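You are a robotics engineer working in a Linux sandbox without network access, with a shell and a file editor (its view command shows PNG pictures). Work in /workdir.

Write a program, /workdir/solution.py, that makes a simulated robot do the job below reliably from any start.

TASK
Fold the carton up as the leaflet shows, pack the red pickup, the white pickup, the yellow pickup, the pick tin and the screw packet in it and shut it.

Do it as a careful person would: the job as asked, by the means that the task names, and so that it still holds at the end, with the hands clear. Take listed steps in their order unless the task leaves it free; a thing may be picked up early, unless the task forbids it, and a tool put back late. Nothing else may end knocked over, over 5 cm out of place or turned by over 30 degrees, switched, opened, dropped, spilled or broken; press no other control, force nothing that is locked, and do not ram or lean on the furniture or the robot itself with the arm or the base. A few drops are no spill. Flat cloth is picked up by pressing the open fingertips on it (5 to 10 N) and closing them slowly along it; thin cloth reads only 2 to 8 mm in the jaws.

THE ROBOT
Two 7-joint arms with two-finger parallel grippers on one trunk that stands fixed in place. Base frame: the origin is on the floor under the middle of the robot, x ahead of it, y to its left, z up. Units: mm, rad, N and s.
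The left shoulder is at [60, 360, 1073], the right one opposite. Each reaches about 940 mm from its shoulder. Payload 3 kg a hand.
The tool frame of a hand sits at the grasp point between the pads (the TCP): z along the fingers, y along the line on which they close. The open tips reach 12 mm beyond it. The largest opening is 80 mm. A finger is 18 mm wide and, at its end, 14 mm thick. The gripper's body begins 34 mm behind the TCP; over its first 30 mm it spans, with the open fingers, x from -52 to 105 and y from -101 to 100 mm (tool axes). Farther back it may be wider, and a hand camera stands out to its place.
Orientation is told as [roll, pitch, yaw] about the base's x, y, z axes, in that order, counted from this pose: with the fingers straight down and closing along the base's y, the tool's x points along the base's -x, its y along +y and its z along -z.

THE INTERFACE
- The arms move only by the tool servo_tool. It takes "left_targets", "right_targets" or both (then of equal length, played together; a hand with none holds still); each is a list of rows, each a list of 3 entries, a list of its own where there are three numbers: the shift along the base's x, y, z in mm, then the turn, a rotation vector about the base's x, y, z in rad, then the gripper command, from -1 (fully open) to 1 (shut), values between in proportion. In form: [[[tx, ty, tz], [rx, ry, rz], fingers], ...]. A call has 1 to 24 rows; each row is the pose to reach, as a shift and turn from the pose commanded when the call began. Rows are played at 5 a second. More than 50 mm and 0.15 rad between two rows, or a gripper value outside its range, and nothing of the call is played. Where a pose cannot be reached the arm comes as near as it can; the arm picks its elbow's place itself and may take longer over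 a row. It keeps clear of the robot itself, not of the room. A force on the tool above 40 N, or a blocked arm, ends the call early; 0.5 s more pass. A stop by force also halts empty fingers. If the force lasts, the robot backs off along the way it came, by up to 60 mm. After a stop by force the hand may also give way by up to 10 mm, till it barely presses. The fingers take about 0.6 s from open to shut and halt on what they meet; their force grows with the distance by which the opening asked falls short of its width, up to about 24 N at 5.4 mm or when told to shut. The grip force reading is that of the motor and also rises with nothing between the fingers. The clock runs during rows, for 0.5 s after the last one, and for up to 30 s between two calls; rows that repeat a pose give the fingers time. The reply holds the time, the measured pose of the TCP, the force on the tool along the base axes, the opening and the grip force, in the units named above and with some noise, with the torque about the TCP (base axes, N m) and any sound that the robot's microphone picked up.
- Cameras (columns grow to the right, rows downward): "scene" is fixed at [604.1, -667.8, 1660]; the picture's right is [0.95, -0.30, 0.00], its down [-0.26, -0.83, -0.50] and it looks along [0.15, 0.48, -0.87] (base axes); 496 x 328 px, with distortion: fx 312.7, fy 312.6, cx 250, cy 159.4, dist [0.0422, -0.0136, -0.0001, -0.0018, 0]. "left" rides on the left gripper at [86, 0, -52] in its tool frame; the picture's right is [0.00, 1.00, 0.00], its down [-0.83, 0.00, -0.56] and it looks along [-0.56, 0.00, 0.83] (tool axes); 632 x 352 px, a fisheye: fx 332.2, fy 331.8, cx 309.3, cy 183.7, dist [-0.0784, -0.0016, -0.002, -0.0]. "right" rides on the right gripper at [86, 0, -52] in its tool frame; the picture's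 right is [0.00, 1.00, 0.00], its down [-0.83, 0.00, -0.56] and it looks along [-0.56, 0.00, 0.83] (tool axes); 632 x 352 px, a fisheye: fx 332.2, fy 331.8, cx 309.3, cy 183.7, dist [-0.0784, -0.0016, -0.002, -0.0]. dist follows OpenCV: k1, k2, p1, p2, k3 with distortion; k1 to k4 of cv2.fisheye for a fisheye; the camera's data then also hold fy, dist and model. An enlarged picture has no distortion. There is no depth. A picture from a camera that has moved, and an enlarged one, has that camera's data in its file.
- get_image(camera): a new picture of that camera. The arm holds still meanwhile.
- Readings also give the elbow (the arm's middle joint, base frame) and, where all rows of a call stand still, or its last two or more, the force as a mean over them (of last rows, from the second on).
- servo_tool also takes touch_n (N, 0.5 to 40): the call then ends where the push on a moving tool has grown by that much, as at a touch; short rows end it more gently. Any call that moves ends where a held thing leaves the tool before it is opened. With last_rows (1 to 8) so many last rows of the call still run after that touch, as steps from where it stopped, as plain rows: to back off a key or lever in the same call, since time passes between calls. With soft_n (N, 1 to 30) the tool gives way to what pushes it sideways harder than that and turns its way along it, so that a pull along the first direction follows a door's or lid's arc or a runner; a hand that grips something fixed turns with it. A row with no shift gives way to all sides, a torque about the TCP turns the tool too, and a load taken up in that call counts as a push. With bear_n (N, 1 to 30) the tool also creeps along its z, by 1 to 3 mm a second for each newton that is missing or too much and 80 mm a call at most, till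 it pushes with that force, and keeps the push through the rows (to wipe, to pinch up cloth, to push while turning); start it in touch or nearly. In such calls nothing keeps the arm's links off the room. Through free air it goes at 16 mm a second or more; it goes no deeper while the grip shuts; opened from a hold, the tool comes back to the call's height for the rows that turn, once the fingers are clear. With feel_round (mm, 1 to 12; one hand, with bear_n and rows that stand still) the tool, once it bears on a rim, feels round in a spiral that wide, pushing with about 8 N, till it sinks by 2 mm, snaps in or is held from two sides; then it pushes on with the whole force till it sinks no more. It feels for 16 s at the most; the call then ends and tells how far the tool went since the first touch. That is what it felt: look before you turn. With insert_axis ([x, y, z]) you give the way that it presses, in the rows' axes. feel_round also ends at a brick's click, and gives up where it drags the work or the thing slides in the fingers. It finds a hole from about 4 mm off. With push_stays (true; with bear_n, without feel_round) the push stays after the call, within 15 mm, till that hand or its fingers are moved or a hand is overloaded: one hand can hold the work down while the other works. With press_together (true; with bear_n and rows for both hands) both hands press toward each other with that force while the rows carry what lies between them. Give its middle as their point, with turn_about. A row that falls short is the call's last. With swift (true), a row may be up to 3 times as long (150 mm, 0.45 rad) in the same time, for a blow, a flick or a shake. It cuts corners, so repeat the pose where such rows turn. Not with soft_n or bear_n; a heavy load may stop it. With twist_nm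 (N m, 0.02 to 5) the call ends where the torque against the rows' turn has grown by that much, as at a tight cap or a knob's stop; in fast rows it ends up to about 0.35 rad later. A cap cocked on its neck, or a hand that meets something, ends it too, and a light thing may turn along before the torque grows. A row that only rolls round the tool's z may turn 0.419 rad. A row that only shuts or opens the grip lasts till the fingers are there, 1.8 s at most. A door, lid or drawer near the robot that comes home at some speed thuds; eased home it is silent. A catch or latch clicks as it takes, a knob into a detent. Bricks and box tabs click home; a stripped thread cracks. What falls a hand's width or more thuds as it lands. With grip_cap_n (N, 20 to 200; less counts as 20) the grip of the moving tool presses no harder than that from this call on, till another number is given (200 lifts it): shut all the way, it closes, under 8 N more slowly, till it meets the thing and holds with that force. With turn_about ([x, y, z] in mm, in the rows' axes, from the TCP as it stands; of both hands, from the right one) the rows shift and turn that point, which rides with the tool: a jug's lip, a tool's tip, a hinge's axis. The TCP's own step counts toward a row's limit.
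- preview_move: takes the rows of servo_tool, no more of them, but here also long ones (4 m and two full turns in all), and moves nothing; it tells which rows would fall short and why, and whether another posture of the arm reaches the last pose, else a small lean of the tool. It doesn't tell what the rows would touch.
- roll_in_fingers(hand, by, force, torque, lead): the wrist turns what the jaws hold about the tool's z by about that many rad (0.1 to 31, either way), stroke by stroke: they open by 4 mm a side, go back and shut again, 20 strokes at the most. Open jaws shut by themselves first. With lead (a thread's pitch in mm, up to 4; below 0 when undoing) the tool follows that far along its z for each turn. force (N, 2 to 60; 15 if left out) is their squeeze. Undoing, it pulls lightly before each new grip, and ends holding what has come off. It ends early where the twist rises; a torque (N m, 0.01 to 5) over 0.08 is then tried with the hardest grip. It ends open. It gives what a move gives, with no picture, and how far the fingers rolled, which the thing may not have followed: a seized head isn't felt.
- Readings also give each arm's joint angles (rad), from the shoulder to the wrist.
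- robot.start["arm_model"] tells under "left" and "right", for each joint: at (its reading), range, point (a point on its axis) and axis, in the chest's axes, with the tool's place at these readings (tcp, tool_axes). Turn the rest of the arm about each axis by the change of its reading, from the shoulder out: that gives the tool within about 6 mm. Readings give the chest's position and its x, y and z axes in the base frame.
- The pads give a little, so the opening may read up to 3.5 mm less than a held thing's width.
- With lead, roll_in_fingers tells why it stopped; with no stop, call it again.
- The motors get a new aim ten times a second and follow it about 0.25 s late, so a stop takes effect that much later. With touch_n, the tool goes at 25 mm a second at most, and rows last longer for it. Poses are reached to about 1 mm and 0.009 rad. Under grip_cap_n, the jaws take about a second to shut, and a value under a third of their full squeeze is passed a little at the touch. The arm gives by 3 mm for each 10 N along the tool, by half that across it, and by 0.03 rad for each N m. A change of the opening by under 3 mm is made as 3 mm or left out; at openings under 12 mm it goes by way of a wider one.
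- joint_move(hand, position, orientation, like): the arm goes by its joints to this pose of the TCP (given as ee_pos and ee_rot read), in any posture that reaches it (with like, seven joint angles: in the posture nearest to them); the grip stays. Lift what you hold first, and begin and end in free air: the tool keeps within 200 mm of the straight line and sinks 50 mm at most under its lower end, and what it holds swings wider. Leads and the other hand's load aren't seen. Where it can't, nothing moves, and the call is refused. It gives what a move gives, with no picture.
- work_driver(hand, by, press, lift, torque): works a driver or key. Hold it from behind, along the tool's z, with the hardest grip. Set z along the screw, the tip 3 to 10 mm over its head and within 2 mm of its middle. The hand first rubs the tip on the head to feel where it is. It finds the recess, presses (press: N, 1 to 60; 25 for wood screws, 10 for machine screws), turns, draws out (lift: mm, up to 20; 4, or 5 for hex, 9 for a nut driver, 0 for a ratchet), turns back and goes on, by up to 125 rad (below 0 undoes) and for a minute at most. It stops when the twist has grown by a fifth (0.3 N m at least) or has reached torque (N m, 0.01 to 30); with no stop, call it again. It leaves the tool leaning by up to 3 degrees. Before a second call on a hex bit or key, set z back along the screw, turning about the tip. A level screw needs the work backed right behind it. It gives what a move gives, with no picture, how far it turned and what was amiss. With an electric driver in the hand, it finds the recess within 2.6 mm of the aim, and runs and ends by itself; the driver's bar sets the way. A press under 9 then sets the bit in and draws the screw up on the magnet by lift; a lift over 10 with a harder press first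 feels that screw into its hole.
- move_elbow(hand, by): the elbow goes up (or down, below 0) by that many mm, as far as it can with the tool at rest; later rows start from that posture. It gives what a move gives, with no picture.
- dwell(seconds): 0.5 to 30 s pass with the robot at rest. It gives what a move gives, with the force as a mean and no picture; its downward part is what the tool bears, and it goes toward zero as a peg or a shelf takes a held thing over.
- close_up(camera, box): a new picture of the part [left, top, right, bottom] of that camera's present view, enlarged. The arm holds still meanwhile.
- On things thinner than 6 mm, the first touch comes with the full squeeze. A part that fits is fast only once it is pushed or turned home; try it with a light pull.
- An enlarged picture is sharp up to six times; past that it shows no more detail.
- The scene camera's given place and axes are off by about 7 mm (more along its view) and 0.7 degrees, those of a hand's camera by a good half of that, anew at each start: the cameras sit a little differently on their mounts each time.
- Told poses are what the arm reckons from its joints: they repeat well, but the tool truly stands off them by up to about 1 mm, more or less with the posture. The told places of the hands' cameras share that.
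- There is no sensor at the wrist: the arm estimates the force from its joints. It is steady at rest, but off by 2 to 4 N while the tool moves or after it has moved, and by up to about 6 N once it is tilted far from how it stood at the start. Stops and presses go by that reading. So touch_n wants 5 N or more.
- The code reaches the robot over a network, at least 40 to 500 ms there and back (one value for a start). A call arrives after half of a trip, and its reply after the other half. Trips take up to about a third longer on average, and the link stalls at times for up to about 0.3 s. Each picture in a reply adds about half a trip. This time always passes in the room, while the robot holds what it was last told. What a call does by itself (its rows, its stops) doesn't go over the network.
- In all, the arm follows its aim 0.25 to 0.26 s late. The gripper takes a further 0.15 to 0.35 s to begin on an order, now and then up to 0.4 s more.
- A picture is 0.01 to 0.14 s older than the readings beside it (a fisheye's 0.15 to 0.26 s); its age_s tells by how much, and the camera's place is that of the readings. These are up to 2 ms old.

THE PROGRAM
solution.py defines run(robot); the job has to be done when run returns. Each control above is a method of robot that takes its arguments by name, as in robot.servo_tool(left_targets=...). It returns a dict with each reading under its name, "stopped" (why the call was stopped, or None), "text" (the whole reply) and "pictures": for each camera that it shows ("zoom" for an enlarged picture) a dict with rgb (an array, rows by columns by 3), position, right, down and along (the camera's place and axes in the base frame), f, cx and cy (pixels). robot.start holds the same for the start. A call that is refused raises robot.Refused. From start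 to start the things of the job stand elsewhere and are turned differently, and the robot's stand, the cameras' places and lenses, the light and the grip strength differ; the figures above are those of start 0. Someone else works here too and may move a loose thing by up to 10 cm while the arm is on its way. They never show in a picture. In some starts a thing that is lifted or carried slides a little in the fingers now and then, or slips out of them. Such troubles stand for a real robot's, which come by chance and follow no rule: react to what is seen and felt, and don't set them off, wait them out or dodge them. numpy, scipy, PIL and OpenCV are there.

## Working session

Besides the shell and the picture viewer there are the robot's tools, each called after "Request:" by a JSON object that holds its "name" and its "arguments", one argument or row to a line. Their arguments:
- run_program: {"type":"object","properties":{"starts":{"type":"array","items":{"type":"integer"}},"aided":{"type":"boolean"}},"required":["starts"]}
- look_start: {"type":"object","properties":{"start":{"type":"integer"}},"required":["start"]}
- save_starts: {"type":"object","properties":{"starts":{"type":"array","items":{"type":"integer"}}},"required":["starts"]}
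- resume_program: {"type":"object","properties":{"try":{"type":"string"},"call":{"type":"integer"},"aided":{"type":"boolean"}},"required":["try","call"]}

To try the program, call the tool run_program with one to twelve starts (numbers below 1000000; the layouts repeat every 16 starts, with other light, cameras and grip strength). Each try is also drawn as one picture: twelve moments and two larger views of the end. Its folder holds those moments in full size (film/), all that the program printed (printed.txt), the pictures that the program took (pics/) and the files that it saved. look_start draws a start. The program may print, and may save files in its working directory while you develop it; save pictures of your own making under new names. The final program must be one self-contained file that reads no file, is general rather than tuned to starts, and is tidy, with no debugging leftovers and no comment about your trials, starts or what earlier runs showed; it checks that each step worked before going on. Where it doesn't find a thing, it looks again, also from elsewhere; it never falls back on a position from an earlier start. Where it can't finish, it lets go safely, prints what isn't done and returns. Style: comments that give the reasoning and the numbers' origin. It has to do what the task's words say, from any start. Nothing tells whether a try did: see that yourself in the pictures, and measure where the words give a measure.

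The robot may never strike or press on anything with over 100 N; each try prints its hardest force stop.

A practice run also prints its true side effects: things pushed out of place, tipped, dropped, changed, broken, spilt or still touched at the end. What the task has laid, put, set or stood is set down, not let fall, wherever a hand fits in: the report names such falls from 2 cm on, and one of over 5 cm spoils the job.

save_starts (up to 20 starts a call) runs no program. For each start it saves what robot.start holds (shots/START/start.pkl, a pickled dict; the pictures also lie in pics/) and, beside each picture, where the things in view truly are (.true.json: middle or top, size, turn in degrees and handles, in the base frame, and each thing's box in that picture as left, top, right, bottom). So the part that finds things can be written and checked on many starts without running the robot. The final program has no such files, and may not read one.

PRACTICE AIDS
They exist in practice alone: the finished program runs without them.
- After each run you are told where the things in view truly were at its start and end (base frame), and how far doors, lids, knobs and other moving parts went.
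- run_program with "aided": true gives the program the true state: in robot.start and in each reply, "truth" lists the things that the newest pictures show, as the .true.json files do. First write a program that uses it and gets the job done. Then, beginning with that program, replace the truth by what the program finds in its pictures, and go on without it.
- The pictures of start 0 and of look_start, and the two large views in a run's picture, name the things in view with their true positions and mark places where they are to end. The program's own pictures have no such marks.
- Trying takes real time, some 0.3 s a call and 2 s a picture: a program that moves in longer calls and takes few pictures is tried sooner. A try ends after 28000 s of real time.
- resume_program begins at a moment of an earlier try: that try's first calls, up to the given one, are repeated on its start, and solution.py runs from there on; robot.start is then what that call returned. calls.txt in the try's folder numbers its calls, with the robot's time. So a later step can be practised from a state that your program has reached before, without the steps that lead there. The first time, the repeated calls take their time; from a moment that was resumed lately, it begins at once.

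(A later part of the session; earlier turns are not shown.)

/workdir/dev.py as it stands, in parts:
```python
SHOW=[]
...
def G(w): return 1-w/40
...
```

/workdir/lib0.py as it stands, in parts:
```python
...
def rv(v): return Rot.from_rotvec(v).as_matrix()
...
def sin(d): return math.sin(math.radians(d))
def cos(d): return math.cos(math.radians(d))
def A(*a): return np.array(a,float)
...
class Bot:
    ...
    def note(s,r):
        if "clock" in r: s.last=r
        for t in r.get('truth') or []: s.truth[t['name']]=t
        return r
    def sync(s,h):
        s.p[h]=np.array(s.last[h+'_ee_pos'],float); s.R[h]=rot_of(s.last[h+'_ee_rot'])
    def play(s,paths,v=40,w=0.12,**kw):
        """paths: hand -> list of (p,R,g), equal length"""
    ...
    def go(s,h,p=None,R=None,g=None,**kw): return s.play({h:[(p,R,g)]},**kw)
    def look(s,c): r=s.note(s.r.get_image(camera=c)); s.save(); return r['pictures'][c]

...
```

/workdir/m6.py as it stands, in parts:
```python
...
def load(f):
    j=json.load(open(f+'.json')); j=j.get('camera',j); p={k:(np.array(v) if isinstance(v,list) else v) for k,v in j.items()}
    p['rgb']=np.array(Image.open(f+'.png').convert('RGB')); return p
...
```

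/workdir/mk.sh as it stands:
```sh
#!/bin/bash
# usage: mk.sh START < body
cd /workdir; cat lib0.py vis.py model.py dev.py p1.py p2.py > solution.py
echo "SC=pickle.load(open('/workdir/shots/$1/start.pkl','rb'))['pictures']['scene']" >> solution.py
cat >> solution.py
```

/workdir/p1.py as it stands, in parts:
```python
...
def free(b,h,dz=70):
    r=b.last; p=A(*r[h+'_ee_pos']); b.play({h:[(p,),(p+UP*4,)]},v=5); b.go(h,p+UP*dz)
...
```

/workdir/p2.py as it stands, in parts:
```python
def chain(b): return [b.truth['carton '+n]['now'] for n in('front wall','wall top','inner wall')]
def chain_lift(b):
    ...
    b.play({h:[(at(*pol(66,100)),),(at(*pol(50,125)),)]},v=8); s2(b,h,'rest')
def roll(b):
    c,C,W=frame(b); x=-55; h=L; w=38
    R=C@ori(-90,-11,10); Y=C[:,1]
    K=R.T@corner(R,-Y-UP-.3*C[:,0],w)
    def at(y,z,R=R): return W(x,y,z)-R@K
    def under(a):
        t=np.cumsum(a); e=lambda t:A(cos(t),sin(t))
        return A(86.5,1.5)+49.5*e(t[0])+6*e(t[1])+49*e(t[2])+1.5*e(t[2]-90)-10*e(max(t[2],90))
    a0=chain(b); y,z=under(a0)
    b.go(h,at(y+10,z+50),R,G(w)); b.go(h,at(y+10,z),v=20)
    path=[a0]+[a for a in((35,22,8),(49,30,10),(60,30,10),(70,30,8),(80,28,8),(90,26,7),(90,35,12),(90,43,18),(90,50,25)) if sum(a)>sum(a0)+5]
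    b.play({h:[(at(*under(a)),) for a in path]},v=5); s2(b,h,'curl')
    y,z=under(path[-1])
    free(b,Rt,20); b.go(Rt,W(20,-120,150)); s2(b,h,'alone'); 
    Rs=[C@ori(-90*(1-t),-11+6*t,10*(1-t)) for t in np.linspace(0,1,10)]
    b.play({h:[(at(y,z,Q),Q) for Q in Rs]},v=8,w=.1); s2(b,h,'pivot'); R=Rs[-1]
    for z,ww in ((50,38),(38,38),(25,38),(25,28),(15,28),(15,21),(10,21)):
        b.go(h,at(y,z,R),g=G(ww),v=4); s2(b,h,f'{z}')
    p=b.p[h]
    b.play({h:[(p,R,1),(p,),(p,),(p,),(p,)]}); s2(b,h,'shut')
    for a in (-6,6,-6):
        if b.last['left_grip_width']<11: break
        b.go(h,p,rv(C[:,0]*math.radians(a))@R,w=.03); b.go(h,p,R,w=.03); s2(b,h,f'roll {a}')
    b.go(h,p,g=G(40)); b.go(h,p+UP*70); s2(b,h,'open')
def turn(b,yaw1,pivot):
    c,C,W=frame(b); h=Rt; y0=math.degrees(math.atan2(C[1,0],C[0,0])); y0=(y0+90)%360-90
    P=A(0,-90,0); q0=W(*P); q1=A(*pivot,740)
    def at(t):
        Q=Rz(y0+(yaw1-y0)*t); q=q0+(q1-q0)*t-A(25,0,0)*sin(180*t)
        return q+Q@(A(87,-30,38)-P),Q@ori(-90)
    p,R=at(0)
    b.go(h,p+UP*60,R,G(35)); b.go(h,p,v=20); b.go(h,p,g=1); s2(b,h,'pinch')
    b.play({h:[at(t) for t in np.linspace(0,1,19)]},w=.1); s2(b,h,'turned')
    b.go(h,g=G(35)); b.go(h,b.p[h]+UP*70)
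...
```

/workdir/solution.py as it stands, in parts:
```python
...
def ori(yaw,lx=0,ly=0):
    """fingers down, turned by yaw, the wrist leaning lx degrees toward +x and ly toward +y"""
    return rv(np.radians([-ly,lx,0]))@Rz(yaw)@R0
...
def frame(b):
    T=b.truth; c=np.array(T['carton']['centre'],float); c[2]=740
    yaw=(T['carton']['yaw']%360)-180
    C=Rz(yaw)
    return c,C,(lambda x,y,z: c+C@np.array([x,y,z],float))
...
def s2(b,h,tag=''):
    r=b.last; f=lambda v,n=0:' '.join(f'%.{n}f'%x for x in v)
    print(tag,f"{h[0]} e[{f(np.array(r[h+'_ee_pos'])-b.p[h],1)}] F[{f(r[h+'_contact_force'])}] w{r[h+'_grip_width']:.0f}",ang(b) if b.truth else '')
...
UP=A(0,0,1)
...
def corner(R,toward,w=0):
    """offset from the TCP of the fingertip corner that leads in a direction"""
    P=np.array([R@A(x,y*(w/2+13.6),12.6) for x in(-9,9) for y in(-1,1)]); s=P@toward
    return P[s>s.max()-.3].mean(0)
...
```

```bash
cd /workdir; cat model.py; cat vis.py; cat dry.py; cat mont.py; cat pr.sh
```

```text
# Carton frame: origin under the middle of the base, +y to the front wall, z up.
def _panels():
    def sym(*p): return list(p)+[(-x,y) for x,y in p[::-1]]
    P={'base':(None,None,None,sym((86.5,-86.5),(86.5,86.5))),
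       'front':('base',(0,86.5),(0,1),sym((86.5,86.5),(86.5,136))),
       'top':('front',(0,136),(0,1),sym((83,136),(83,142))),
       'inner':('top',(0,142),(0,1),sym((83,142),(80.5,189),(66,189),(66,192),(30,192),(30,189))),
       'back':('base',(0,-86.5),(0,-1),sym((86.5,-136),(86.5,-86.5))),
       'lid':('back',(0,-136),(0,-1),sym((82,-298),(82,-136))),
       'flap':('lid',(0,-298),(0,-1),sym((66,-340),(76,-298)))}
    for s in (1,-1):
        m=lambda *p:[(s*x,y) for x,y in p][::s]
        P['side',s]=('base',(s*86.5,0),(s,0),m((86.5,-83),(135.5,-83),(135.5,83),(86.5,83)))
        P['ear',s,1]=(('side',s),(0,83),(0,1),m((89,83),(133.5,83),(133.5,122),(124,141),(89,141)))
        P['ear',s,-1]=(('side',s),(0,-83),(0,-1),m((89,-141),(124,-141),(133.5,-122),(133.5,-83),(89,-83)))
        P['wing',s]=('lid',(s*82,0),(s,0),m((82,-292),(122,-277),(122,-188),(101,-155),(92,-146),(82,-143)))
    return P
PANELS=_panels()
def fold(angles):
    """Per panel (R, t) that takes its flat points to the folded carton's frame."""
    T={}
    for n,(parent,at,out,_) in PANELS.items():
        if parent is None: T[n]=(np.eye(3),np.zeros(3)); continue
        R,t=T[parent]; h=A(*at,1.5); Q=rv(A(out[1],-out[0],0)*math.radians(angles.get(n,0)))
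        T[n]=(R@Q,t+R@(h-Q@h))
    return T
import numpy as np, cv2
def project(pic,P):
    P=np.asarray(P,float); d=P-pic['position']
    x=d@pic['right']; y=d@pic['down']; z=d@pic['along']
    fy=pic.get('fy',pic['f']); k=pic.get('dist'); m=pic.get('model')
    if m=='fisheye':
        r=np.hypot(x,y); th=np.arctan2(r,z); t2=th*th
        s=th*(1+t2*(k[0]+t2*(k[1]+t2*(k[2]+t2*k[3]))))/np.maximum(r,1e-9)
        u,v=x*s,y*s
    else:
        u,v=x/z,y/z
        if k is not None:
            r2=u*u+v*v; s=1+r2*(k[0]+r2*(k[1]+r2*k[4]))
            u,v=u*s+2*k[2]*u*v+k[3]*(r2+2*u*u), v*s+k[2]*(r2+2*v*v)+2*k[3]*u*v
    return np.stack([u*pic['f']+pic['cx'],v*fy+pic['cy']],-1)
def ortho(pic,c,yaw,xr,yr,z,res):
    a=np.radians(yaw); ex=np.array([np.cos(a),np.sin(a),0]); ey=np.array([-np.sin(a),np.cos(a),0])
    X,Y=np.meshgrid(np.arange(*xr,res),np.arange(yr[1],yr[0],-res))
    P=np.array([c[0],c[1],z])+X[...,None]*ex+Y[...,None]*ey
    uv=project(pic,P).astype(np.float32)
    return cv2.remap(pic['rgb'],uv[...,0],uv[...,1],cv2.INTER_CUBIC)
"""dry.py RUN CALL: play solution.py on a kinematic stand-in from a saved state (catches typos, reach, arm-arm)"""
import sys,glob,pickle,os,io,contextlib,runpy,numpy as np
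from coll import *
run=glob.glob(f'runs/{int(sys.argv[1]):03d}_*')[0]; st=run.split('start')[1]
t=float(open(run+'/calls.txt').read().split('\n')[int(sys.argv[2])-1].split()[1])
best=None
for f in sorted(glob.glob(f'runs/*start{st}/state.pkl')):
    if f.split('/')[1]>run.split('/')[1]: continue
    for k,v in pickle.load(open(f,'rb')).items():
        if best is None or abs(k[0]-t)<=abs(best[0][0]-t)+.05: best=(k,v)
k,(P,R,Gp,T)=best
S=pickle.load(open(f'/workdir/shots/{int(st)%16}/start.pkl','rb'))
class Mock:
    class Refused(Exception): pass
    def __init__(s):
        s.p=dict(P); s.R=dict(R); s.g=dict(Gp); s.t=k[0]; s.n=0; s.q={h:ikp(K,s.p[h],s.R[h])[0] for h,K in((L,KL),(Rt,KR))}
        s.start={**S,**s.rep()}; s.start['left_ee_pos']=list(k[1]); s.start['right_ee_pos']=list(k[2])
    def rep(s,**kw):
        r={'clock':s.t,'stopped':None,'text':'','truth':list(T.values()),'pictures':S['pictures']}
        for h in(L,Rt): r.update({h+'_ee_pos':list(s.p[h]),h+'_ee_rot':list(rpy_of(s.R[h])),h+'_grip_width':40*(1-s.g[h]),h+'_contact_force':[0,0,0],h+'_grasp_force':0,h+'_wrist_torque':[0,0,0]})
        return r
    def servo_tool(s,**kw):
        s.n+=1; rows={h:kw[h+'_targets'] for h in(L,Rt) if h+'_targets' in kw}; p0,R0_=dict(s.p),dict(s.R); worst=(99,); err=0; N=len(next(iter(rows.values())))
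        for i in range(N):
            for h in rows:
                d,a,s.g[h]=rows[h][i]; s.p[h]=p0[h]+d; s.R[h]=rv(a)@R0_[h]
                s.q[h],e=(KL if h==L else KR).ik(s.p[h],s.R[h],s.q[h],30)
                if e>err: err,eh,ep=e,h,s.p[h].round()
            if i%2==0 or i==N-1: worst=min(worst,clear(s.q[L],40*(1-s.g[L]),s.q[Rt],40*(1-s.g[Rt])))
        s.t+=N*.2+.6
        if err>1.5: print(f'call {s.n}: {eh} short {err:.0f} at {ep} q4 {s.q[eh][3]:.2f} q7 {s.q[eh][6]:.2f}',file=sys.stderr)
        if worst[0]<35: print(f'call {s.n}: clearance {worst} L{s.p[L].round()} R{s.p[Rt].round()}',file=sys.stderr)
        return s.rep()
    def __getattr__(s,n):
        def f(**kw): s.n+=1; return s.rep()
        return f
os.makedirs('/tmp/dry',exist_ok=True); os.chdir('/tmp/dry'); m=Mock()
with contextlib.redirect_stdout(io.StringIO()): runpy.run_path('/workdir/solution.py')['run'](m)
print('dry ok',m.n,'calls',round(m.t-k[0]),'s')
import sys,glob,numpy as np,cv2
from PIL import Image
def mont(files,cols=3,out='v/a.png',scale=1):
    ims=[np.array(Image.open(f).convert('RGB')) for f in files]
    H=max(i.shape[0] for i in ims); W=max(i.shape[1] for i in ims)
    o=[]
    for f,i in zip(files,ims):
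        z=np.zeros((H,W,3),np.uint8); z[:i.shape[0],:i.shape[1]]=i; cv2.putText(z,f.split('/')[-1][:-4],(4,14),0,.5,(255,0,0),1); o.append(z)
    cols=min(cols,len(o))
    while len(o)%cols: o.append(o[0]*0)
    m=np.vstack([np.hstack(o[i:i+cols]) for i in range(0,len(o),cols)])
    if scale!=1: m=cv2.resize(m,None,fx=scale,fy=scale,interpolation=cv2.INTER_AREA)
    Image.fromarray(m).save(out)
if __name__=='__main__':
    run=sys.argv[1] if len(sys.argv)>1 and sys.argv[1]!='-' else sorted(glob.glob('runs/*'))[-1]
    if not run.startswith('runs'): run=glob.glob(f'runs/{int(run):03d}_*')[0]
    pat=sys.argv[2] if len(sys.argv)>2 else '*'
    fs=[f for f in sorted(glob.glob(f'{run}/pics/{pat}.png')) if '/000_' not in f]
    if len(sys.argv)>3: fs=eval('fs['+sys.argv[3]+']')
    print(run,len(fs)); mont(fs,cols=int(sys.argv[4]) if len(sys.argv)>4 else (2 if len(fs)<5 else 3),scale=float(sys.argv[5]) if len(sys.argv)>5 else (1 if len(fs)<5 else .8))
#!/bin/bash
cut -c1-${2:-170} $(ls -d /workdir/runs/* | tail -1)/printed.txt | head -${1:-100}
```

```bash
cd /workdir; ./mk.sh 15 <<'E'
def run(robot):
    b=Bot(robot); b.sync(L); SHOW[:]=['FW','WT','IW']
    chain_lift(b); roll(b)
    b.go(L,A(600,20,920)); SHOW[:]=['RLW','LLW','LF','L','BW']
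    turn(b,180,(627,-354)); b.look(Rt); b.look('scene')
E
python3 dry.py 27 86 2>&1 | head -20; ls start0/pics
```

```text
call 12: clearance (26, 'box', 'wrist') L[ 614. -234.  840.] R[ 660. -338.  747.]
call 13: clearance (26, 'box', 'wrist') L[ 614. -235.  837.] R[ 660. -338.  747.]
call 14: clearance (26, 'box', 'wrist') L[ 614. -235.  837.] R[ 660. -338.  751.]
call 15: clearance (31, 'wrist', 'wrist') L[ 614. -235.  837.] R[ 660. -338.  767.]
dry ok 38 calls 72 s
000_left.json
000_left.png
000_right.json
000_right.png
000_scene.json
000_scene.png
```

Request:
{"name": "resume_program", "arguments": {
  "try": "027_start15",
  "call": 86,
  "aided": true
}}

```text
start 15: the program ran to its end; ended at 274 s after 39 calls; force stops 1, the hardest at 43 N; side effects: none; picture: runs/035_start15/film.png
truly, at the start (base frame, mm): carton middle [699.0, -320.0, 741.0], turned 163.0 degrees; red pickup middle [829.0, 22.0, 758.0], turned -86.0 degrees; carton inside top [699.0, -321.0, 743.0], turned 163.0 degrees; white pickup middle [771.0, 15.0, 758.0], turned -95.0 degrees; yellow pickup middle [713.0, 7.0, 758.0], turned -88.0 degrees; pick tin middle [640.0, 54.0, 757.0], turned -80.0 degrees; screw packet middle [639.0, -26.0, 757.0], turned -96.0 degrees; grey t-shirt middle [715.0, 306.0, 781.0], its own corners (two of the hem, then the upper outer ends) [[579.0, 350.0, 742.0], [715.0, 324.0, 741.0], [629.0, 229.0, 743.0], [645.0, 384.0, 741.0]], the middle of its top edge [854.0, 297.0, 749.0], 13% lying open; packing board middle [724.0, 13.0, 744.0], turned -90.0 degrees; carton right back ear middle [560.0, -393.0, 741.0], turned to 0.0 degrees (shut 90.0, open 0.0); carton right side middle [593.0, -287.0, 741.0], turned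 to 0.0 degrees (shut 90.0, open 0.0); carton right lid wing middle [538.0, -501.0, 741.0], turned to 0.0 degrees (shut 90.0, open 0.0); carton right front ear middle [626.0, -179.0, 741.0], turned to -0.0 degrees (shut 90.0, open 0.0); carton back wall middle [666.0, -426.0, 741.0], turned to -0.0 degrees (shut 90.0, open 0.0); carton inner wall middle [748.0, -160.0, 741.0], turned to 0.0 degrees (shut 90.0, open 0.0); carton lid middle [635.0, -527.0, 741.0], turned to -0.0 degrees (shut 90.0, open 0.0)
truly, at the end (base frame, mm): carton middle [626.0, -444.0, 742.0], turned 0.0 degrees; red pickup middle [829.0, 22.0, 758.0], turned -86.0 degrees; carton inside top [626.0, -442.0, 743.0], turned 0.0 degrees; white pickup middle [771.0, 15.0, 758.0], turned -95.0 degrees; yellow pickup middle [713.0, 7.0, 758.0], turned -88.0 degrees; pick tin middle [640.0, 54.0, 757.0], turned -80.0 degrees; screw packet middle [639.0, -26.0, 757.0], turned -96.0 degrees; carton left side middle [536.0, -443.0, 766.0], turned to 82.3 degrees (shut 90.0, open 0.0); carton left back ear middle [563.0, -355.0, 769.0], turned to 79.3 degrees (shut 90.0, open 0.0); carton left front ear middle [564.0, -531.0, 770.0], turned to 81.6 degrees (shut 90.0, open 0.0); carton inner wall middle [625.0, -535.0, 795.0], turned to 56.0 degrees (shut 90.0, open 0.0); carton back wall middle [626.0, -332.0, 742.0], turned to -0.0 degrees (shut 90.0, open 0.0); carton right back ear middle [689.0, -356.0, 770.0], turned to 80.0 degrees (shut 90.0, open 0.0); carton front wall middle [625.0, -545.0, 761.0], turned to 52.8 degrees (shut 90.0, open 0.0); carton wall top middle [625.0, -559.0, 784.0], turned to 53.0 degrees (shut 90.0, open 0.0); carton right side middle [716.0, -444.0, 766.0], turned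 to 81.6 degrees (shut 90.0, open 0.0)
truly, parts that move: carton right back ear turns from 90 (shut) to 0 (open) degrees: 0 at the start, 0 to 80.9 on the way, 80 at the end; carton right side turns from 90 (shut) to 0 (open) degrees: 0 at the start, 0 to 90 on the way, 81.6 at the end; carton right lid wing turns from 90 (shut) to 0 (open) degrees: 0 at the start, 0 to 0 on the way, -0 at the end; carton right front ear turns from 90 (shut) to 0 (open) degrees: -0 at the start, -0 to 112.3 on the way, 83.5 at the end; carton back wall turns from 90 (shut) to 0 (open) degrees: -0 at the start, -0 to 0.1 on the way, -0 at the end; carton inner wall turns from 90 (shut) to 0 (open) degrees: 0 at the start, 0 to 108 on the way, 56 at the end; carton lid turns from 90 (shut) to 0 (open) degrees: -0 at the start, -0.1 to -0 on the way, 0 at the end; carton left back ear turns from 90 (shut) to 0 (open) degrees: 80.1 at the start, 79.3 to 80.1 on the way, 79.3 at the end
state from 027_start15
push l e[2.1 5.1 1.1] F[0 13 3] w0  | 630 -293 741 y175 t0
up l e[0.2 0.2 0.0] F[1 4 -0] w0 FW=59 IW=8 WT=28 | 630 -294 741 y175 t0
rest l e[-0.2 -1.0 0.6] F[1 -0 0] w0 FW=26 WT=14 | 630 -293 741 y175 t0
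curl l e[-0.2 -1.6 4.0] F[2 2 8] w38 FW=94 IW=14 WT=49 | 630 -293 741 y175 t0
alone l e[-0.2 -2.1 2.8] F[2 1 7] w38 FW=94 IW=13 WT=51 | 630 -293 741 y175 t0
pivot l e[0.8 -0.6 2.2] F[4 1 3] w38 FW=93 IW=10 WT=54 | 630 -299 741 y176 t0
50 l e[0.8 -2.9 8.9] F[2 2 14] w38 FW=93 IW=18 WT=61 | 630 -299 741 y176 t0
38 l e[0.7 -3.7 18.4] F[-5 10 30] w37 FW=92 IW=26 WT=60 | 630 -299 741 y176 t0
   stopped: stopped in row 4 (left hand): the force on the tool passed its limit at 43 N (the readings are from after the stop); the commanded pose is now the measured one
25 l e[0.0 0.0 0.0] F[2 2 7] w38 FW=91 IW=23 WT=64 | 631 -302 741 y176 t0
25 l e[-1.1 -0.8 0.3] F[3 -1 5] w28 FW=90 IW=47 WT=98 | 630 -292 741 y175 t0
15 l e[-0.1 -0.1 0.3] F[2 1 8] w29 FW=90 IW=54 WT=98 | 630 -290 741 y175 t0
15 l e[-0.1 0.8 -0.9] F[2 2 7] w24 FW=89 IW=62 WT=96 | 630 -292 741 y175 t0
10 l e[0.1 0.4 4.1] F[-0 5 15] w24 FW=89 IW=62 WT=96 | 630 -293 741 y174 t0
shut l e[0.3 0.1 3.9] F[-1 4 14] w22 FW=90 IW=74 WT=87 | 630 -293 741 y174 t0
roll -6 l e[0.1 0.3 2.6] F[2 1 11] w9 FW=90 IW=108 WT=72 | 630 -298 742 y175 t0
open l e[-0.3 1.4 -1.9] F[3 -1 1] w40 FW=54 IW=56 WT=53 | 628 -294 742 y175 t0
pinch r e[-1.1 0.5 0.2] F[0 -1 0] w3  | 627 -294 742 y175 t0
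turned r e[-0.6 0.6 0.0] F[-2 1 -1] w3  | 626 -444 742 y0 t0
```

View /workdir/runs/035_start15/film.png

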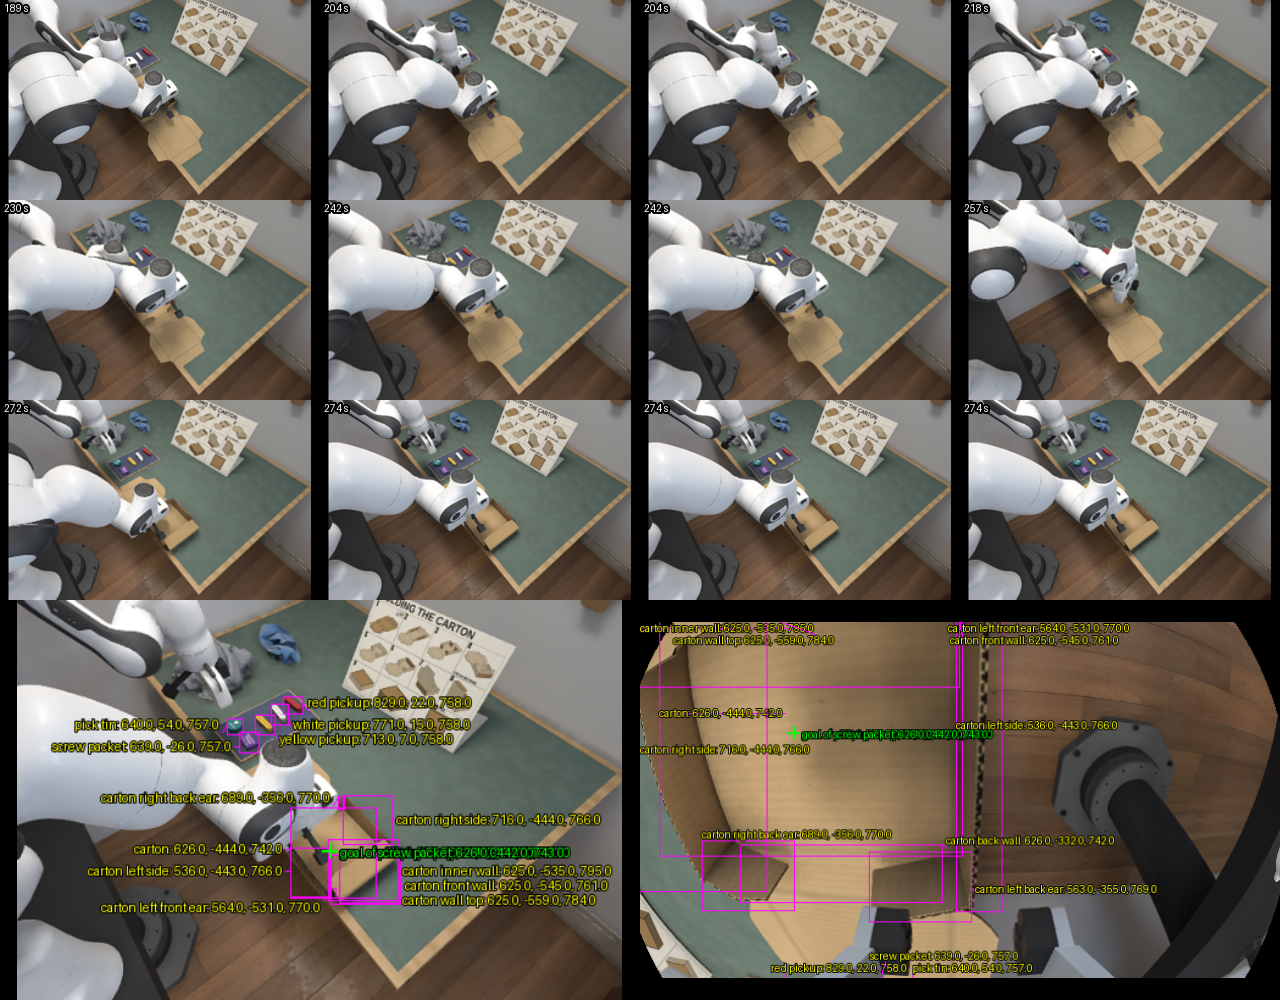

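```bash
cd /workdir; cat runs/035_start15/calls.txt | cut -c1-150 | tail -42; cat runs/034_start15/printed.txt | cut -c1-170 | head -40; ls runs/034_start15 runs/033_start15
```

```text
84 188.1 s servo_tool
85 189.3 s servo_tool
86 190.6 s servo_tool
87 191.7 s servo_tool
88 193.0 s servo_tool
89 194.7 s servo_tool
90 197.0 s servo_tool
91 198.9 s servo_tool
92 204.4 s servo_tool
93 207.4 s servo_tool
94 209.7 s servo_tool
95 211.0 s servo_tool
96 212.3 s servo_tool
97 217.8 s servo_tool
98 221.3 s servo_tool
99 222.7 s servo_tool
100 223.6 s servo_tool
101 225.1 s servo_tool
102 229.6 s servo_tool
103 231.3 s servo_tool
104 232.6 s servo_tool
105 233.9 s servo_tool
106 236.4 s servo_tool
107 237.7 s servo_tool
108 239.6 s servo_tool
109 240.7 s servo_tool
110 242.4 s servo_tool
111 244.1 s servo_tool
112 246.1 s servo_tool
113 247.8 s servo_tool
114 249.1 s servo_tool
115 251.9 s servo_tool
116 257.1 s servo_tool
117 258.8 s servo_tool
118 260.2 s servo_tool
119 261.7 s servo_tool
120 267.2 s servo_tool
121 270.6 s servo_tool
122 271.9 s servo_tool
123 273.1 s servo_tool
124 273.2 s get_image
125 273.5 s get_image
state from 033_start15
low l e[1.0 -1.2 0.3] F[1 1 -1] w50 FW=87 IW=36 LS=89 RS=89 WT=88 | 652 -283 742 y174 t0
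shut l e[0.7 -0.8 -0.2] F[-1 1 -0] w40 FW=86 IW=69 LS=89 RS=89 WT=74 | 653 -289 753 y175 t6
0.0
right_grasp_force: 20.2
right_joint angles: [-0.838, 0.41, 0.705, 2.227, -0.237, 0.443, -1.471]
right_elbow: [222.7, -460.0, 1338.0]
left joints allow a turn about the tool's z of: [4.538, -1.396]
chest position: [0.0, -0.3, 1073.1]
chest axes: [[1.0, 0.0, 0.0], [0.0, 1.0, 0.0], [0.0, 0.0, 1.0]]
roll 6 l e[0.4 -0.7 0.6] F[1 2 0] w40 FW=86 IW=70 LS=89 RS=89 WT=74 | 653 -288 747 y174 t2
roll -6 l e[-0.3 -0.8 0.1] F[2 0 -0] w11 FW=90 IW=107 LS=88 RS=88 WT=70 | 653 -301 747 y175 t3
roll 0 l e[0.1 -1.1 0.3] F[1 0 1] w9 FW=90 IW=108 LS=88 RS=88 WT=72 | 653 -301 742 y175 t0
open l e[0.4 -1.2 0.3] F[1 1 1] w40 FW=90 IW=105 LS=88 RS=88 WT=74 | 653 -301 741 y175 t0
runs/033_start15:
calls.txt
film
film.png
pics
printed.txt
solution.py
state.pkl

runs/034_start15:
calls.txt
film
film.png
pics
printed.txt
solution.py
state.pkl
```

```bash
cd /workdir; sed -n '/^def run/,$p' runs/034_start15/solution.py; sed -n '/^def run/,$p' runs/033_start15/solution.py; cut -c1-170 runs/033_start15/printed.txt; grep -il 'click\|sound' runs/*/printed.txt; python3 - <<'E'
import pickle
s=pickle.load(open('shots/15/start.pkl','rb')); print(s.keys())
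E
```

```text
def run(robot):
    b=Bot(robot); SHOW[:]=['FW','WT','IW','RS','LS']; h=L
    c,C,W=frame(b); R=C@ori(0,-4)
    b.go(h,b.p[h],R,v=4)
    p=W(-45,80,9)-corner(R,-UP,50)*A(0,0,1)
    b.go(h,p,R,v=3); s2(b,h,'low')
    b.play({h:[(p,R,1),(p,),(p,),(p,),(p,)]}); s2(b,h,'shut'); print(b.last['text'][-300:])
    for a in (6,-6,0):
        b.go(h,p,rv(C[:,0]*math.radians(a))@R,w=.03); s2(b,h,f'roll {a}')
    b.look(Rt)
    b.go(h,p,g=G(40)); s2(b,h,'open')
def run(robot):
    b=Bot(robot); b.sync(L); SHOW[:]=['FW','WT','IW','RS','LS']
    chain_lift(b); roll(b)
state from 027_start15
push l e[2.8 5.3 1.1] F[1 13 7] w0 LS=74 RS=76 | 630 -293 741 y175 t0
up l e[0.8 -0.1 0.1] F[1 3 0] w0 FW=58 IW=8 LS=74 RS=76 WT=30 | 630 -294 741 y175 t0
rest l e[0.6 -0.4 0.1] F[2 -0 -1] w0 FW=25 LS=74 RS=76 WT=15 | 630 -293 741 y175 t0
[64. 90.] l e[0.1 -0.2 -0.3] F[0 4 2] w50 FW=91 IW=6 LS=74 RS=76 WT=26 | 630 -293 741 y175 t0
[45. 66.] l e[0.4 -1.7 3.8] F[0 2 5] w50 FW=94 IW=14 LS=78 RS=78 WT=49 | 630 -293 741 y175 t0
alone l e[0.3 -1.9 2.5] F[2 1 5] w50 FW=94 IW=13 LS=78 RS=78 WT=52 | 630 -293 741 y175 t0
pivot l e[0.9 -1.3 1.0] F[2 2 4] w50 FW=93 IW=8 LS=80 RS=80 WT=52 | 644 -310 741 y176 t0
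52 l e[0.9 -2.3 4.5] F[2 0 9] w50 FW=90 IW=13 LS=85 RS=84 WT=70 | 644 -310 741 y176 t0
42 l e[0.6 -3.1 5.6] F[3 -0 11] w50 FW=90 IW=11 LS=90 RS=92 WT=95 | 644 -310 741 y176 t0
30 l e[1.3 -4.0 15.8] F[-3 6 27] w49 FW=90 IW=15 LS=90 RS=92 WT=95 | 644 -310 741 y176 t0
18 l e[-0.2 -1.8 1.5] F[0 -1 4] w50 FW=90 IW=44 LS=90 RS=90 WT=97 | 644 -296 741 y175 t0
w40 l e[0.7 -0.6 -0.2] F[0 -1 2] w40 FW=90 IW=41 LS=90 RS=90 WT=96 | 644 -285 741 y174 t0
   stopped: stopped in row 1 (left hand): the held thing left the tool; the commanded pose is now the measured one
w30 l e[0.0 0.0 0.0] F[3 1 3] w30 FW=90 IW=50 LS=90 RS=90 WT=98 | 645 -290 741 y174 t0
w20 l e[-0.5 -0.6 1.7] F[2 1 1] w22 FW=90 IW=61 LS=90 RS=90 WT=96 | 644 -293 742 y175 t0
w12 l e[-0.0 -0.7 2.0] F[2 1 3] w19 FW=89 IW=72 LS=89 RS=89 WT=89 | 644 -295 742 y175 t1
w0 l e[-0.0 -0.7 2.1] F[2 1 3] w19 FW=89 IW=73 LS=89 RS=89 WT=89 | 644 -295 742 y175 t1
open l e[-0.5 -0.6 1.4] F[2 -1 2] w40 FW=88 IW=59 LS=89 RS=89 WT=84 | 644 -291 741 y174 t0
dict_keys(['stopped', 'text', 'clock', 'left_ee_pos', 'left_ee_rot', 'left_contact_force', 'left_wrist_torque', 'left_grip_width', 'left_grasp_force', 'left_joint angles', 'left_elbow', 'right_ee_pos', 'right_ee_rot', 'right_contact_force', 'right_wrist_torque', 'right_grip_width', 'right_grasp_force', 'right_joint angles', 'right_elbow', 'chest position', 'chest axes', 'pictures', 'arm_model'])
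```

```bash
cd /workdir; tail -3 runs/034_start15/calls.txt; grep -n "ex=" runs/034_start15/solution.py | head -2; ./mk.sh 15 <<'E'
def run(robot):
    b=Bot(robot); SHOW[:]=['FW','WT','IW','RS','LS']; h=L
    print(robot.start['text'][:600])
    b.go(h,b.p[h]+UP*70); s2(b,h,'up')
    c,C,W=frame(b)
    b.go(h,W(-20,20,80),C@ori(-90,-10,0),-1); b.look(h); s2(b,h,'look')
    b.r.close_up(camera=h,box=[160,0,480,180])
    c,C,W=frame(b); R=C@ori(-90,-8,0)
    for x in(-48,30):
        p=W(x,82,56)-corner(R,-UP)*A(0,0,1)
        b.go(h,p+UP*12,R,1)
        for z in(0,-5,-10,-15):
            r=b.go(h,p+UP*z,v=2); s2(b,h,f'{z}'); print([k for k in r if k not in robot.start])
        b.go(h,p+UP*12); s2(b,h,'off')
E
```

```text
113 248.4 s servo_tool
114 248.7 s get_image
115 250.1 s servo_tool
62:            ex=[l for l in r['text'].split('\n') if not l.startswith(('clock','left_','right_','chest','left joints','right joints','stops so far'))]
96:    a=np.radians(yaw); ex=np.array([np.cos(a),np.sin(a),0]); ey=np.array([-np.sin(a),np.cos(a),0])
```

Request:
{"name": "resume_program", "arguments": {
  "try": "034_start15",
  "call": 115,
  "aided": true
}}

```text
start 15: the program crashed; ended at 253 s after 2 calls; force stops 0; side effects: none; picture: runs/036_start15/film.png
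truly, at the start (base frame, mm): carton middle [699.0, -320.0, 741.0], turned 163.0 degrees; red pickup middle [829.0, 22.0, 758.0], turned -86.0 degrees; carton inside top [699.0, -321.0, 743.0], turned 163.0 degrees; white pickup middle [771.0, 15.0, 758.0], turned -95.0 degrees; yellow pickup middle [713.0, 7.0, 758.0], turned -88.0 degrees; pick tin middle [640.0, 54.0, 757.0], turned -80.0 degrees; screw packet middle [639.0, -26.0, 757.0], turned -96.0 degrees; grey t-shirt middle [715.0, 306.0, 781.0], its own corners (two of the hem, then the upper outer ends) [[579.0, 350.0, 742.0], [715.0, 324.0, 741.0], [629.0, 229.0, 743.0], [645.0, 384.0, 741.0]], the middle of its top edge [854.0, 297.0, 749.0], 13% lying open; packing board middle [724.0, 13.0, 744.0], turned -90.0 degrees; carton right back ear middle [560.0, -393.0, 741.0], turned to 0.0 degrees (shut 90.0, open 0.0); carton right side middle [593.0, -287.0, 741.0], turned to 0.0 degrees (shut 90.0, open 0.0); carton right lid wing middle [538.0, -501.0, 741.0], turned to 0.0 degrees (shut 90.0, open 0.0); carton right front ear middle [626.0, -179.0, 741.0], turned to -0.0 degrees (shut 90.0, open 0.0); carton back wall middle [666.0, -426.0, 741.0], turned to -0.0 degrees (shut 90.0, open 0.0); carton inner wall middle [748.0, -160.0, 741.0], turned to 0.0 degrees (shut 90.0, open 0.0); carton lid middle [635.0, -527.0, 741.0], turned to -0.0 degrees (shut 90.0, open 0.0)
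truly, at the end (base frame, mm): carton middle [653.0, -301.0, 741.0], turned 175.0 degrees; red pickup middle [829.0, 22.0, 758.0], turned -86.0 degrees; carton inside top [653.0, -302.0, 743.0], turned 175.0 degrees; white pickup middle [771.0, 15.0, 758.0], turned -95.0 degrees; yellow pickup middle [713.0, 7.0, 758.0], turned -88.0 degrees; pick tin middle [640.0, 54.0, 757.0], turned -80.0 degrees; screw packet middle [639.0, -26.0, 757.0], turned -96.0 degrees; carton wall top middle [660.0, -217.0, 791.0], turned to 74.9 degrees (shut 90.0, open 0.0); carton right front ear middle [602.0, -212.0, 767.0], turned to 89.6 degrees (shut 90.0, open 0.0); carton inner wall middle [660.0, -221.0, 768.0], turned to 104.0 degrees (shut 90.0, open 0.0); carton front wall middle [660.0, -214.0, 766.0], turned to 89.6 degrees (shut 90.0, open 0.0); carton right side middle [566.0, -293.0, 766.0], turned to 88.5 degrees (shut 90.0, open 0.0); carton left front ear middle [718.0, -222.0, 767.0], turned to 89.6 degrees (shut 90.0, open 0.0); carton right back ear middle [585.0, -383.0, 767.0], turned to 79.9 degrees (shut 90.0, open 0.0); carton left back ear middle [705.0, -394.0, 767.0], turned to 79.2 degrees (shut 90.0, open 0.0); carton back wall middle [643.0, -411.0, 742.0], turned to 0.0 degrees (shut 90.0, open 0.0)
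truly, parts that move: carton right back ear turns from 90 (shut) to 0 (open) degrees: 0 at the start, 0 to 80.3 on the way, 79.9 at the end; carton right side turns from 90 (shut) to 0 (open) degrees: 0 at the start, 0 to 90.1 on the way, 88.5 at the end; carton right lid wing turns from 90 (shut) to 0 (open) degrees: 0 at the start, 0 to 0 on the way, 0 at the end; carton right front ear turns from 90 (shut) to 0 (open) degrees: -0 at the start, -0 to 90.7 on the way, 89.6 at the end; carton back wall turns from 90 (shut) to 0 (open) degrees: -0 at the start, -2.6 to 0.3 on the way, 0 at the end; carton inner wall turns from 90 (shut) to 0 (open) degrees: 0 at the start, 0 to 108.4 on the way, 104 at the end; carton lid turns from 90 (shut) to 0 (open) degrees: -0 at the start, -1.4 to -0 on the way, -1.4 at the end; carton front wall turns from 90 (shut) to 0 (open) degrees: 90.5 at the start, 86.3 to 90.5 on the way, 89.6 at the end
state from 034_start15
clock: 250.1
left_ee_pos: [606.6, -213.6, 762.5]
left_ee_rot: [0.002, -0.066, -0.089]
left_contact_force: [1.4, 0.6, 0.8]
left_mean force: [1.28, 0.51, 0.67]
left_wrist_torque: [-0.11, 0.22, 0.05]
left_grip_width: 40.0
left_grasp_force: 0.1
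left_joint angles: [0.852, 1.236, -0.065, 0.899, 0.017, 0.962, 0.733]
left_elbow: [278.1, 118.9, 1098.9]
right_ee_pos: [638.6, -414.2, 889.7]
right_ee_rot: [-0.176, -0.143, 1.494]
right_contact_force: [-2.1, 0.3, 0.5]
right_mean force: [-2.06, 0.38, 0.49]
right_wrist_torque: [-0.02, -0.19, 0.21]
right_grip_width: 0.0
right_grasp_force: 19.8
right_joint angl
up l e[0.7 -1.1 -0.4] F[2 1 -1] w40 FW=90 IW=104 LS=88 RS=88 WT=75 | 653 -301 741 y175 t0
   note: ['left hand out of reach, approached as far as the arm can: row 7 (row 7: the arm is stretched; short by 7.0 mm and 0.105 rad)']
Traceback (most recent call last):
  File "solution.py", line 307, in run
    b.go(h,W(-20,20,80),C@ori(-90,-10,0),-1); b.look(h); s2(b,h,'look')
    ~~~~^^^^^^^^^^^^^^^^^^^^^^^^^^^^^^^^^^^^
  File "solution.py", line 70, in go
    def go(s,h,p=None,R=None,g=None,**kw): return s.play({h:[(p,R,g)]},**kw)
                                                  ~~~~~~^^^^^^^^^^^^^^^^^^^^
  File "solution.py", line 67, in play
    s.save(); raise SystemError('short')
              ^^^^^^^^^^^^^^^^^^^^^^^^^^
SystemError: short
```

```bash
cd /workdir; ./mk.sh 15 <<'E'
def run(robot):
    b=Bot(robot); SHOW[:]=['FW','WT','IW','RS','LS']; h=L
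    b.go(h,b.p[h]+UP*70); s2(b,h,'up')
    c,C,W=frame(b)
    b.go(Rt,W(-20,40,80),C@ori(90,0,-25),-1) if 0 else 0
    c,C,W=frame(b); R=C@ori(0,-8,8)
    for x in(-48,30):
        p=W(x,82,56)-corner(R,-UP)
        b.go(h,p+UP*12,R,1)
        for z in(0,-5,-10,-15):
            r=b.go(h,p+UP*z,v=2); s2(b,h,f'{z}'); print([k for k in r if k not in robot.start])
        b.go(h,p+UP*12); s2(b,h,'off')
    b.go(h,W(0,200,150))
    b.go(Rt,W(-30,-20,50),C@ori(90,0,-12),-1); b.look(Rt)
    b.r.close_up(camera=Rt,box=[160,0,480,180])
E
python3 dry.py 34 115 2>&1 | head
```

```text
call 8: left short 26 at [ 696. -234.  823.] q4 0.67 q7 0.64
call 9: left short 28 at [ 696. -234.  811.] q4 0.67 q7 0.65
call 10: left short 28 at [ 696. -234.  806.] q4 0.67 q7 0.65
call 11: left short 29 at [ 696. -234.  801.] q4 0.67 q7 0.65
call 12: left short 29 at [ 696. -234.  796.] q4 0.67 q7 0.65
call 13: left short 26 at [ 696. -234.  823.] q4 0.67 q7 0.65
dry ok 17 calls 18 s
```

Request:
{"name": "resume_program", "arguments": {
  "try": "034_start15",
  "call": 115,
  "aided": true
}}

```text
start 15: the program crashed; ended at 261 s after 8 calls; force stops 0; side effects: none; picture: runs/037_start15/film.png
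truly, at the start (base frame, mm): carton middle [699.0, -320.0, 741.0], turned 163.0 degrees; red pickup middle [829.0, 22.0, 758.0], turned -86.0 degrees; carton inside top [699.0, -321.0, 743.0], turned 163.0 degrees; white pickup middle [771.0, 15.0, 758.0], turned -95.0 degrees; yellow pickup middle [713.0, 7.0, 758.0], turned -88.0 degrees; pick tin middle [640.0, 54.0, 757.0], turned -80.0 degrees; screw packet middle [639.0, -26.0, 757.0], turned -96.0 degrees; grey t-shirt middle [715.0, 306.0, 781.0], its own corners (two of the hem, then the upper outer ends) [[579.0, 350.0, 742.0], [715.0, 324.0, 741.0], [629.0, 229.0, 743.0], [645.0, 384.0, 741.0]], the middle of its top edge [854.0, 297.0, 749.0], 13% lying open; packing board middle [724.0, 13.0, 744.0], turned -90.0 degrees; carton right back ear middle [560.0, -393.0, 741.0], turned to 0.0 degrees (shut 90.0, open 0.0); carton right side middle [593.0, -287.0, 741.0], turned to 0.0 degrees (shut 90.0, open 0.0); carton right lid wing middle [538.0, -501.0, 741.0], turned to 0.0 degrees (shut 90.0, open 0.0); carton right front ear middle [626.0, -179.0, 741.0], turned to -0.0 degrees (shut 90.0, open 0.0); carton back wall middle [666.0, -426.0, 741.0], turned to -0.0 degrees (shut 90.0, open 0.0); carton inner wall middle [748.0, -160.0, 741.0], turned to 0.0 degrees (shut 90.0, open 0.0); carton lid middle [635.0, -527.0, 741.0], turned to -0.0 degrees (shut 90.0, open 0.0)
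truly, at the end (base frame, mm): carton middle [653.0, -298.0, 742.0], turned 175.0 degrees; red pickup middle [829.0, 22.0, 758.0], turned -86.0 degrees; carton inside top [653.0, -299.0, 743.0], turned 175.0 degrees; white pickup middle [771.0, 15.0, 758.0], turned -95.0 degrees; yellow pickup middle [713.0, 7.0, 758.0], turned -88.0 degrees; screw packet middle [639.0, -26.0, 757.0], turned -96.0 degrees; carton wall top middle [660.0, -214.0, 791.0], turned to 80.7 degrees (shut 90.0, open 0.0); carton inner wall middle [660.0, -218.0, 767.0], turned to 98.3 degrees (shut 90.0, open 0.0); carton front wall middle [661.0, -211.0, 766.0], turned to 89.5 degrees (shut 90.0, open 0.0); carton left front ear middle [718.0, -220.0, 767.0], turned to 89.6 degrees (shut 90.0, open 0.0); carton right front ear middle [603.0, -209.0, 767.0], turned to 89.6 degrees (shut 90.0, open 0.0); carton left side middle [739.0, -305.0, 766.0], turned to 88.7 degrees (shut 90.0, open 0.0); carton right side middle [566.0, -290.0, 766.0], turned to 88.7 degrees (shut 90.0, open 0.0); carton right back ear middle [585.0, -380.0, 767.0], turned to 79.9 degrees (shut 90.0, open 0.0); carton left back ear middle [704.0, -391.0, 767.0], turned to 79.2 degrees (shut 90.0, open 0.0); carton back wall middle [643.0, -408.0, 742.0], turned to -0.1 degrees (shut 90.0, open 0.0)
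truly, parts that move: carton right back ear turns from 90 (shut) to 0 (open) degrees: 0 at the start, 0 to 79.9 on the way, 79.9 at the end; carton right side turns from 90 (shut) to 0 (open) degrees: 0 at the start, 0 to 88.7 on the way, 88.7 at the end; carton right lid wing turns from 90 (shut) to 0 (open) degrees: 0 at the start, 0 to 0 on the way, 0 at the end; carton right front ear turns from 90 (shut) to 0 (open) degrees: -0 at the start, -0 to 89.7 on the way, 89.6 at the end; carton back wall turns from 90 (shut) to 0 (open) degrees: -0 at the start, -0.1 to -0 on the way, -0.1 at the end; carton inner wall turns from 90 (shut) to 0 (open) degrees: 0 at the start, 0 to 104.9 on the way, 98.3 at the end; carton lid turns from 90 (shut) to 0 (open) degrees: -0 at the start, -0 to -0 on the way, -0 at the end; carton front wall turns from 90 (shut) to 0 (open) degrees: 89.7 at the start, 89.5 to 89.7 on the way, 89.5 at the end
state from 034_start15
up l e[0.7 -1.1 -0.4] F[2 1 -1] w40 FW=90 IW=104 LS=88 RS=88 WT=75 | 653 -301 741 y175 t0
0 l e[0.6 -1.3 0.4] F[0 2 1] w0 FW=90 IW=104 LS=88 RS=88 WT=75 | 653 -301 741 y175 t0
[]
-5 l e[0.5 -1.6 1.1] F[2 1 3] w0 FW=90 IW=102 LS=88 RS=89 WT=77 | 653 -301 741 y175 t0
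[]
   note: ['heard: click, click']
-10 l e[0.5 -1.6 4.5] F[0 2 8] w0 FW=90 IW=98 LS=89 RS=89 WT=81 | 653 -301 741 y175 t0
['heard']
-15 l e[0.4 -0.8 0.1] F[2 1 1] w0 FW=90 IW=98 LS=89 RS=89 WT=81 | 653 -298 742 y175 t0
[]
off l e[0.6 -0.6 -0.5] F[2 0 -0] w0 FW=90 IW=98 LS=89 RS=89 WT=81 | 653 -298 742 y175 t0
   note: ['left hand out of reach, approached as far as the arm can: row 2 (row 2: the arm is stretched; short by 36.0 mm and 0.0 rad)']
Traceback (most recent call last):
  File "solution.py", line 310, in run
    b.go(h,p+UP*12,R,1)
    ~~~~^^^^^^^^^^^^^^^
  File "solution.py", line 70, in go
    def go(s,h,p=None,R=None,g=None,**kw): return s.play({h:[(p,R,g)]},**kw)
                                                  ~~~~~~^^^^^^^^^^^^^^^^^^^^
  File "solution.py", line 67, in play
    s.save(); raise SystemError('short')
              ^^^^^^^^^^^^^^^^^^^^^^^^^^
SystemError: short
```

```bash
cd /workdir
python3 - <<'E'
s=open('lib0.py').read()
s=s.replace("""        if "clock" in r: s.last=r
""","""        if "clock" in r: s.last=r
        s.clicks=getattr(s,'clicks',0)+str(r.get('heard','')).count('click')
""")
open('lib0.py','w').write(s)
s=open('p2.py').read()
i=s.index('def roll(b)'); j=s.index('def turn(')
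s=s[:i]+'''def roll(b):
    c,C,W=frame(b); x=-52; h=L; w=46
    R=C@ori(-90,-11,10); Y=C[:,1]
    def at(y,z,R,w): return W(x,y,z)-R@A(0,-w/2-6.8,12.6),R,G(w)
    def under(a):
        t=np.cumsum(a); e=lambda t:A(cos(t),sin(t))
        return A(86.5,1.5)+49.5*e(t[0])+6*e(t[1])+49*e(t[2])+1.5*e(t[2]-90)-10*e(max(t[2],90))+A(9,-1)
    a0=chain(b); y,z=under(a0)
    b.go(h,*at(y+10,z+50,R,w)); b.go(h,*at(y+10,z,R,w),v=20)
    path=[under(a) for a in [a0]+[a for a in((35,22,8),(49,30,10),(60,30,10),(70,30,8),(80,28,8),(90,26,7),(92,35,12),(93,43,18)) if sum(a)>sum(a0)+5]]+[(46,63),(43,57)]
    b.play({h:[at(*k,R,w) for k in path]},v=5); s2(b,h,'curl')
    free(b,Rt,20); b.go(Rt,W(20,-120,150)); s2(b,h,'alone'); 
    Rs=[C@ori(-90*(1-t),-11+6*t,10*(1-t)**2) for t in np.linspace(0,1,10)]
    b.play({h:[at(43,57,Q,w) for Q in Rs]},v=8,w=.1); s2(b,h,'pivot'); R=Rs[-1]
    for y,z,w in ((42,47,46),(43,39,46),(47,31,36),(54,24,28),(54,14,28)):
        b.go(h,*at(y,z,R,w),v=3); s2(b,h,f'{z}')
    p=at(72,11,R,9)[0]
    b.play({h:[(p,R,1),(p,),(p,),(p,),(p,)]},v=3); s2(b,h,'shut')
    for a in (-7,5,-7):
        if b.last['left_grip_width']<11: break
        b.go(h,p,rv(C[:,0]*math.radians(a))@R,w=.03); b.go(h,p,R,w=.03); s2(b,h,f'roll {a}')
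    for z in (5,0,-4,-8):
        b.go(h,at(72,z,R,9)[0],v=2); s2(b,h,f'press {z}')
        if b.clicks: break
    b.go(h,g=G(14)); s2(b,h,'ease')
    b.go(h,p,v=4); b.go(h,p,g=G(40)); b.go(h,p+UP*70); s2(b,h,'open')
'''+s[j:]
open('p2.py','w').write(s)
E
./mk.sh 15 <<'E'
def run(robot):
    b=Bot(robot); SHOW[:]=['FW','WT','IW','RS']
    roll(b)
E
python3 dry.py 35 93 2>&1 | head
```

```text
call 3: clearance (20, 'wrist', 'wrist') L[ 609. -246.  815.] R[ 660. -338.  747.]
call 4: clearance (20, 'wrist', 'wrist') L[ 609. -246.  815.] R[ 660. -338.  751.]
call 5: clearance (20, 'wrist', 'wrist') L[ 609. -246.  815.] R[ 660. -338.  767.]
call 6: clearance (34, 'box', 'box') L[ 609. -246.  815.] R[ 639. -415.  890.]
dry ok 21 calls 32 s
```

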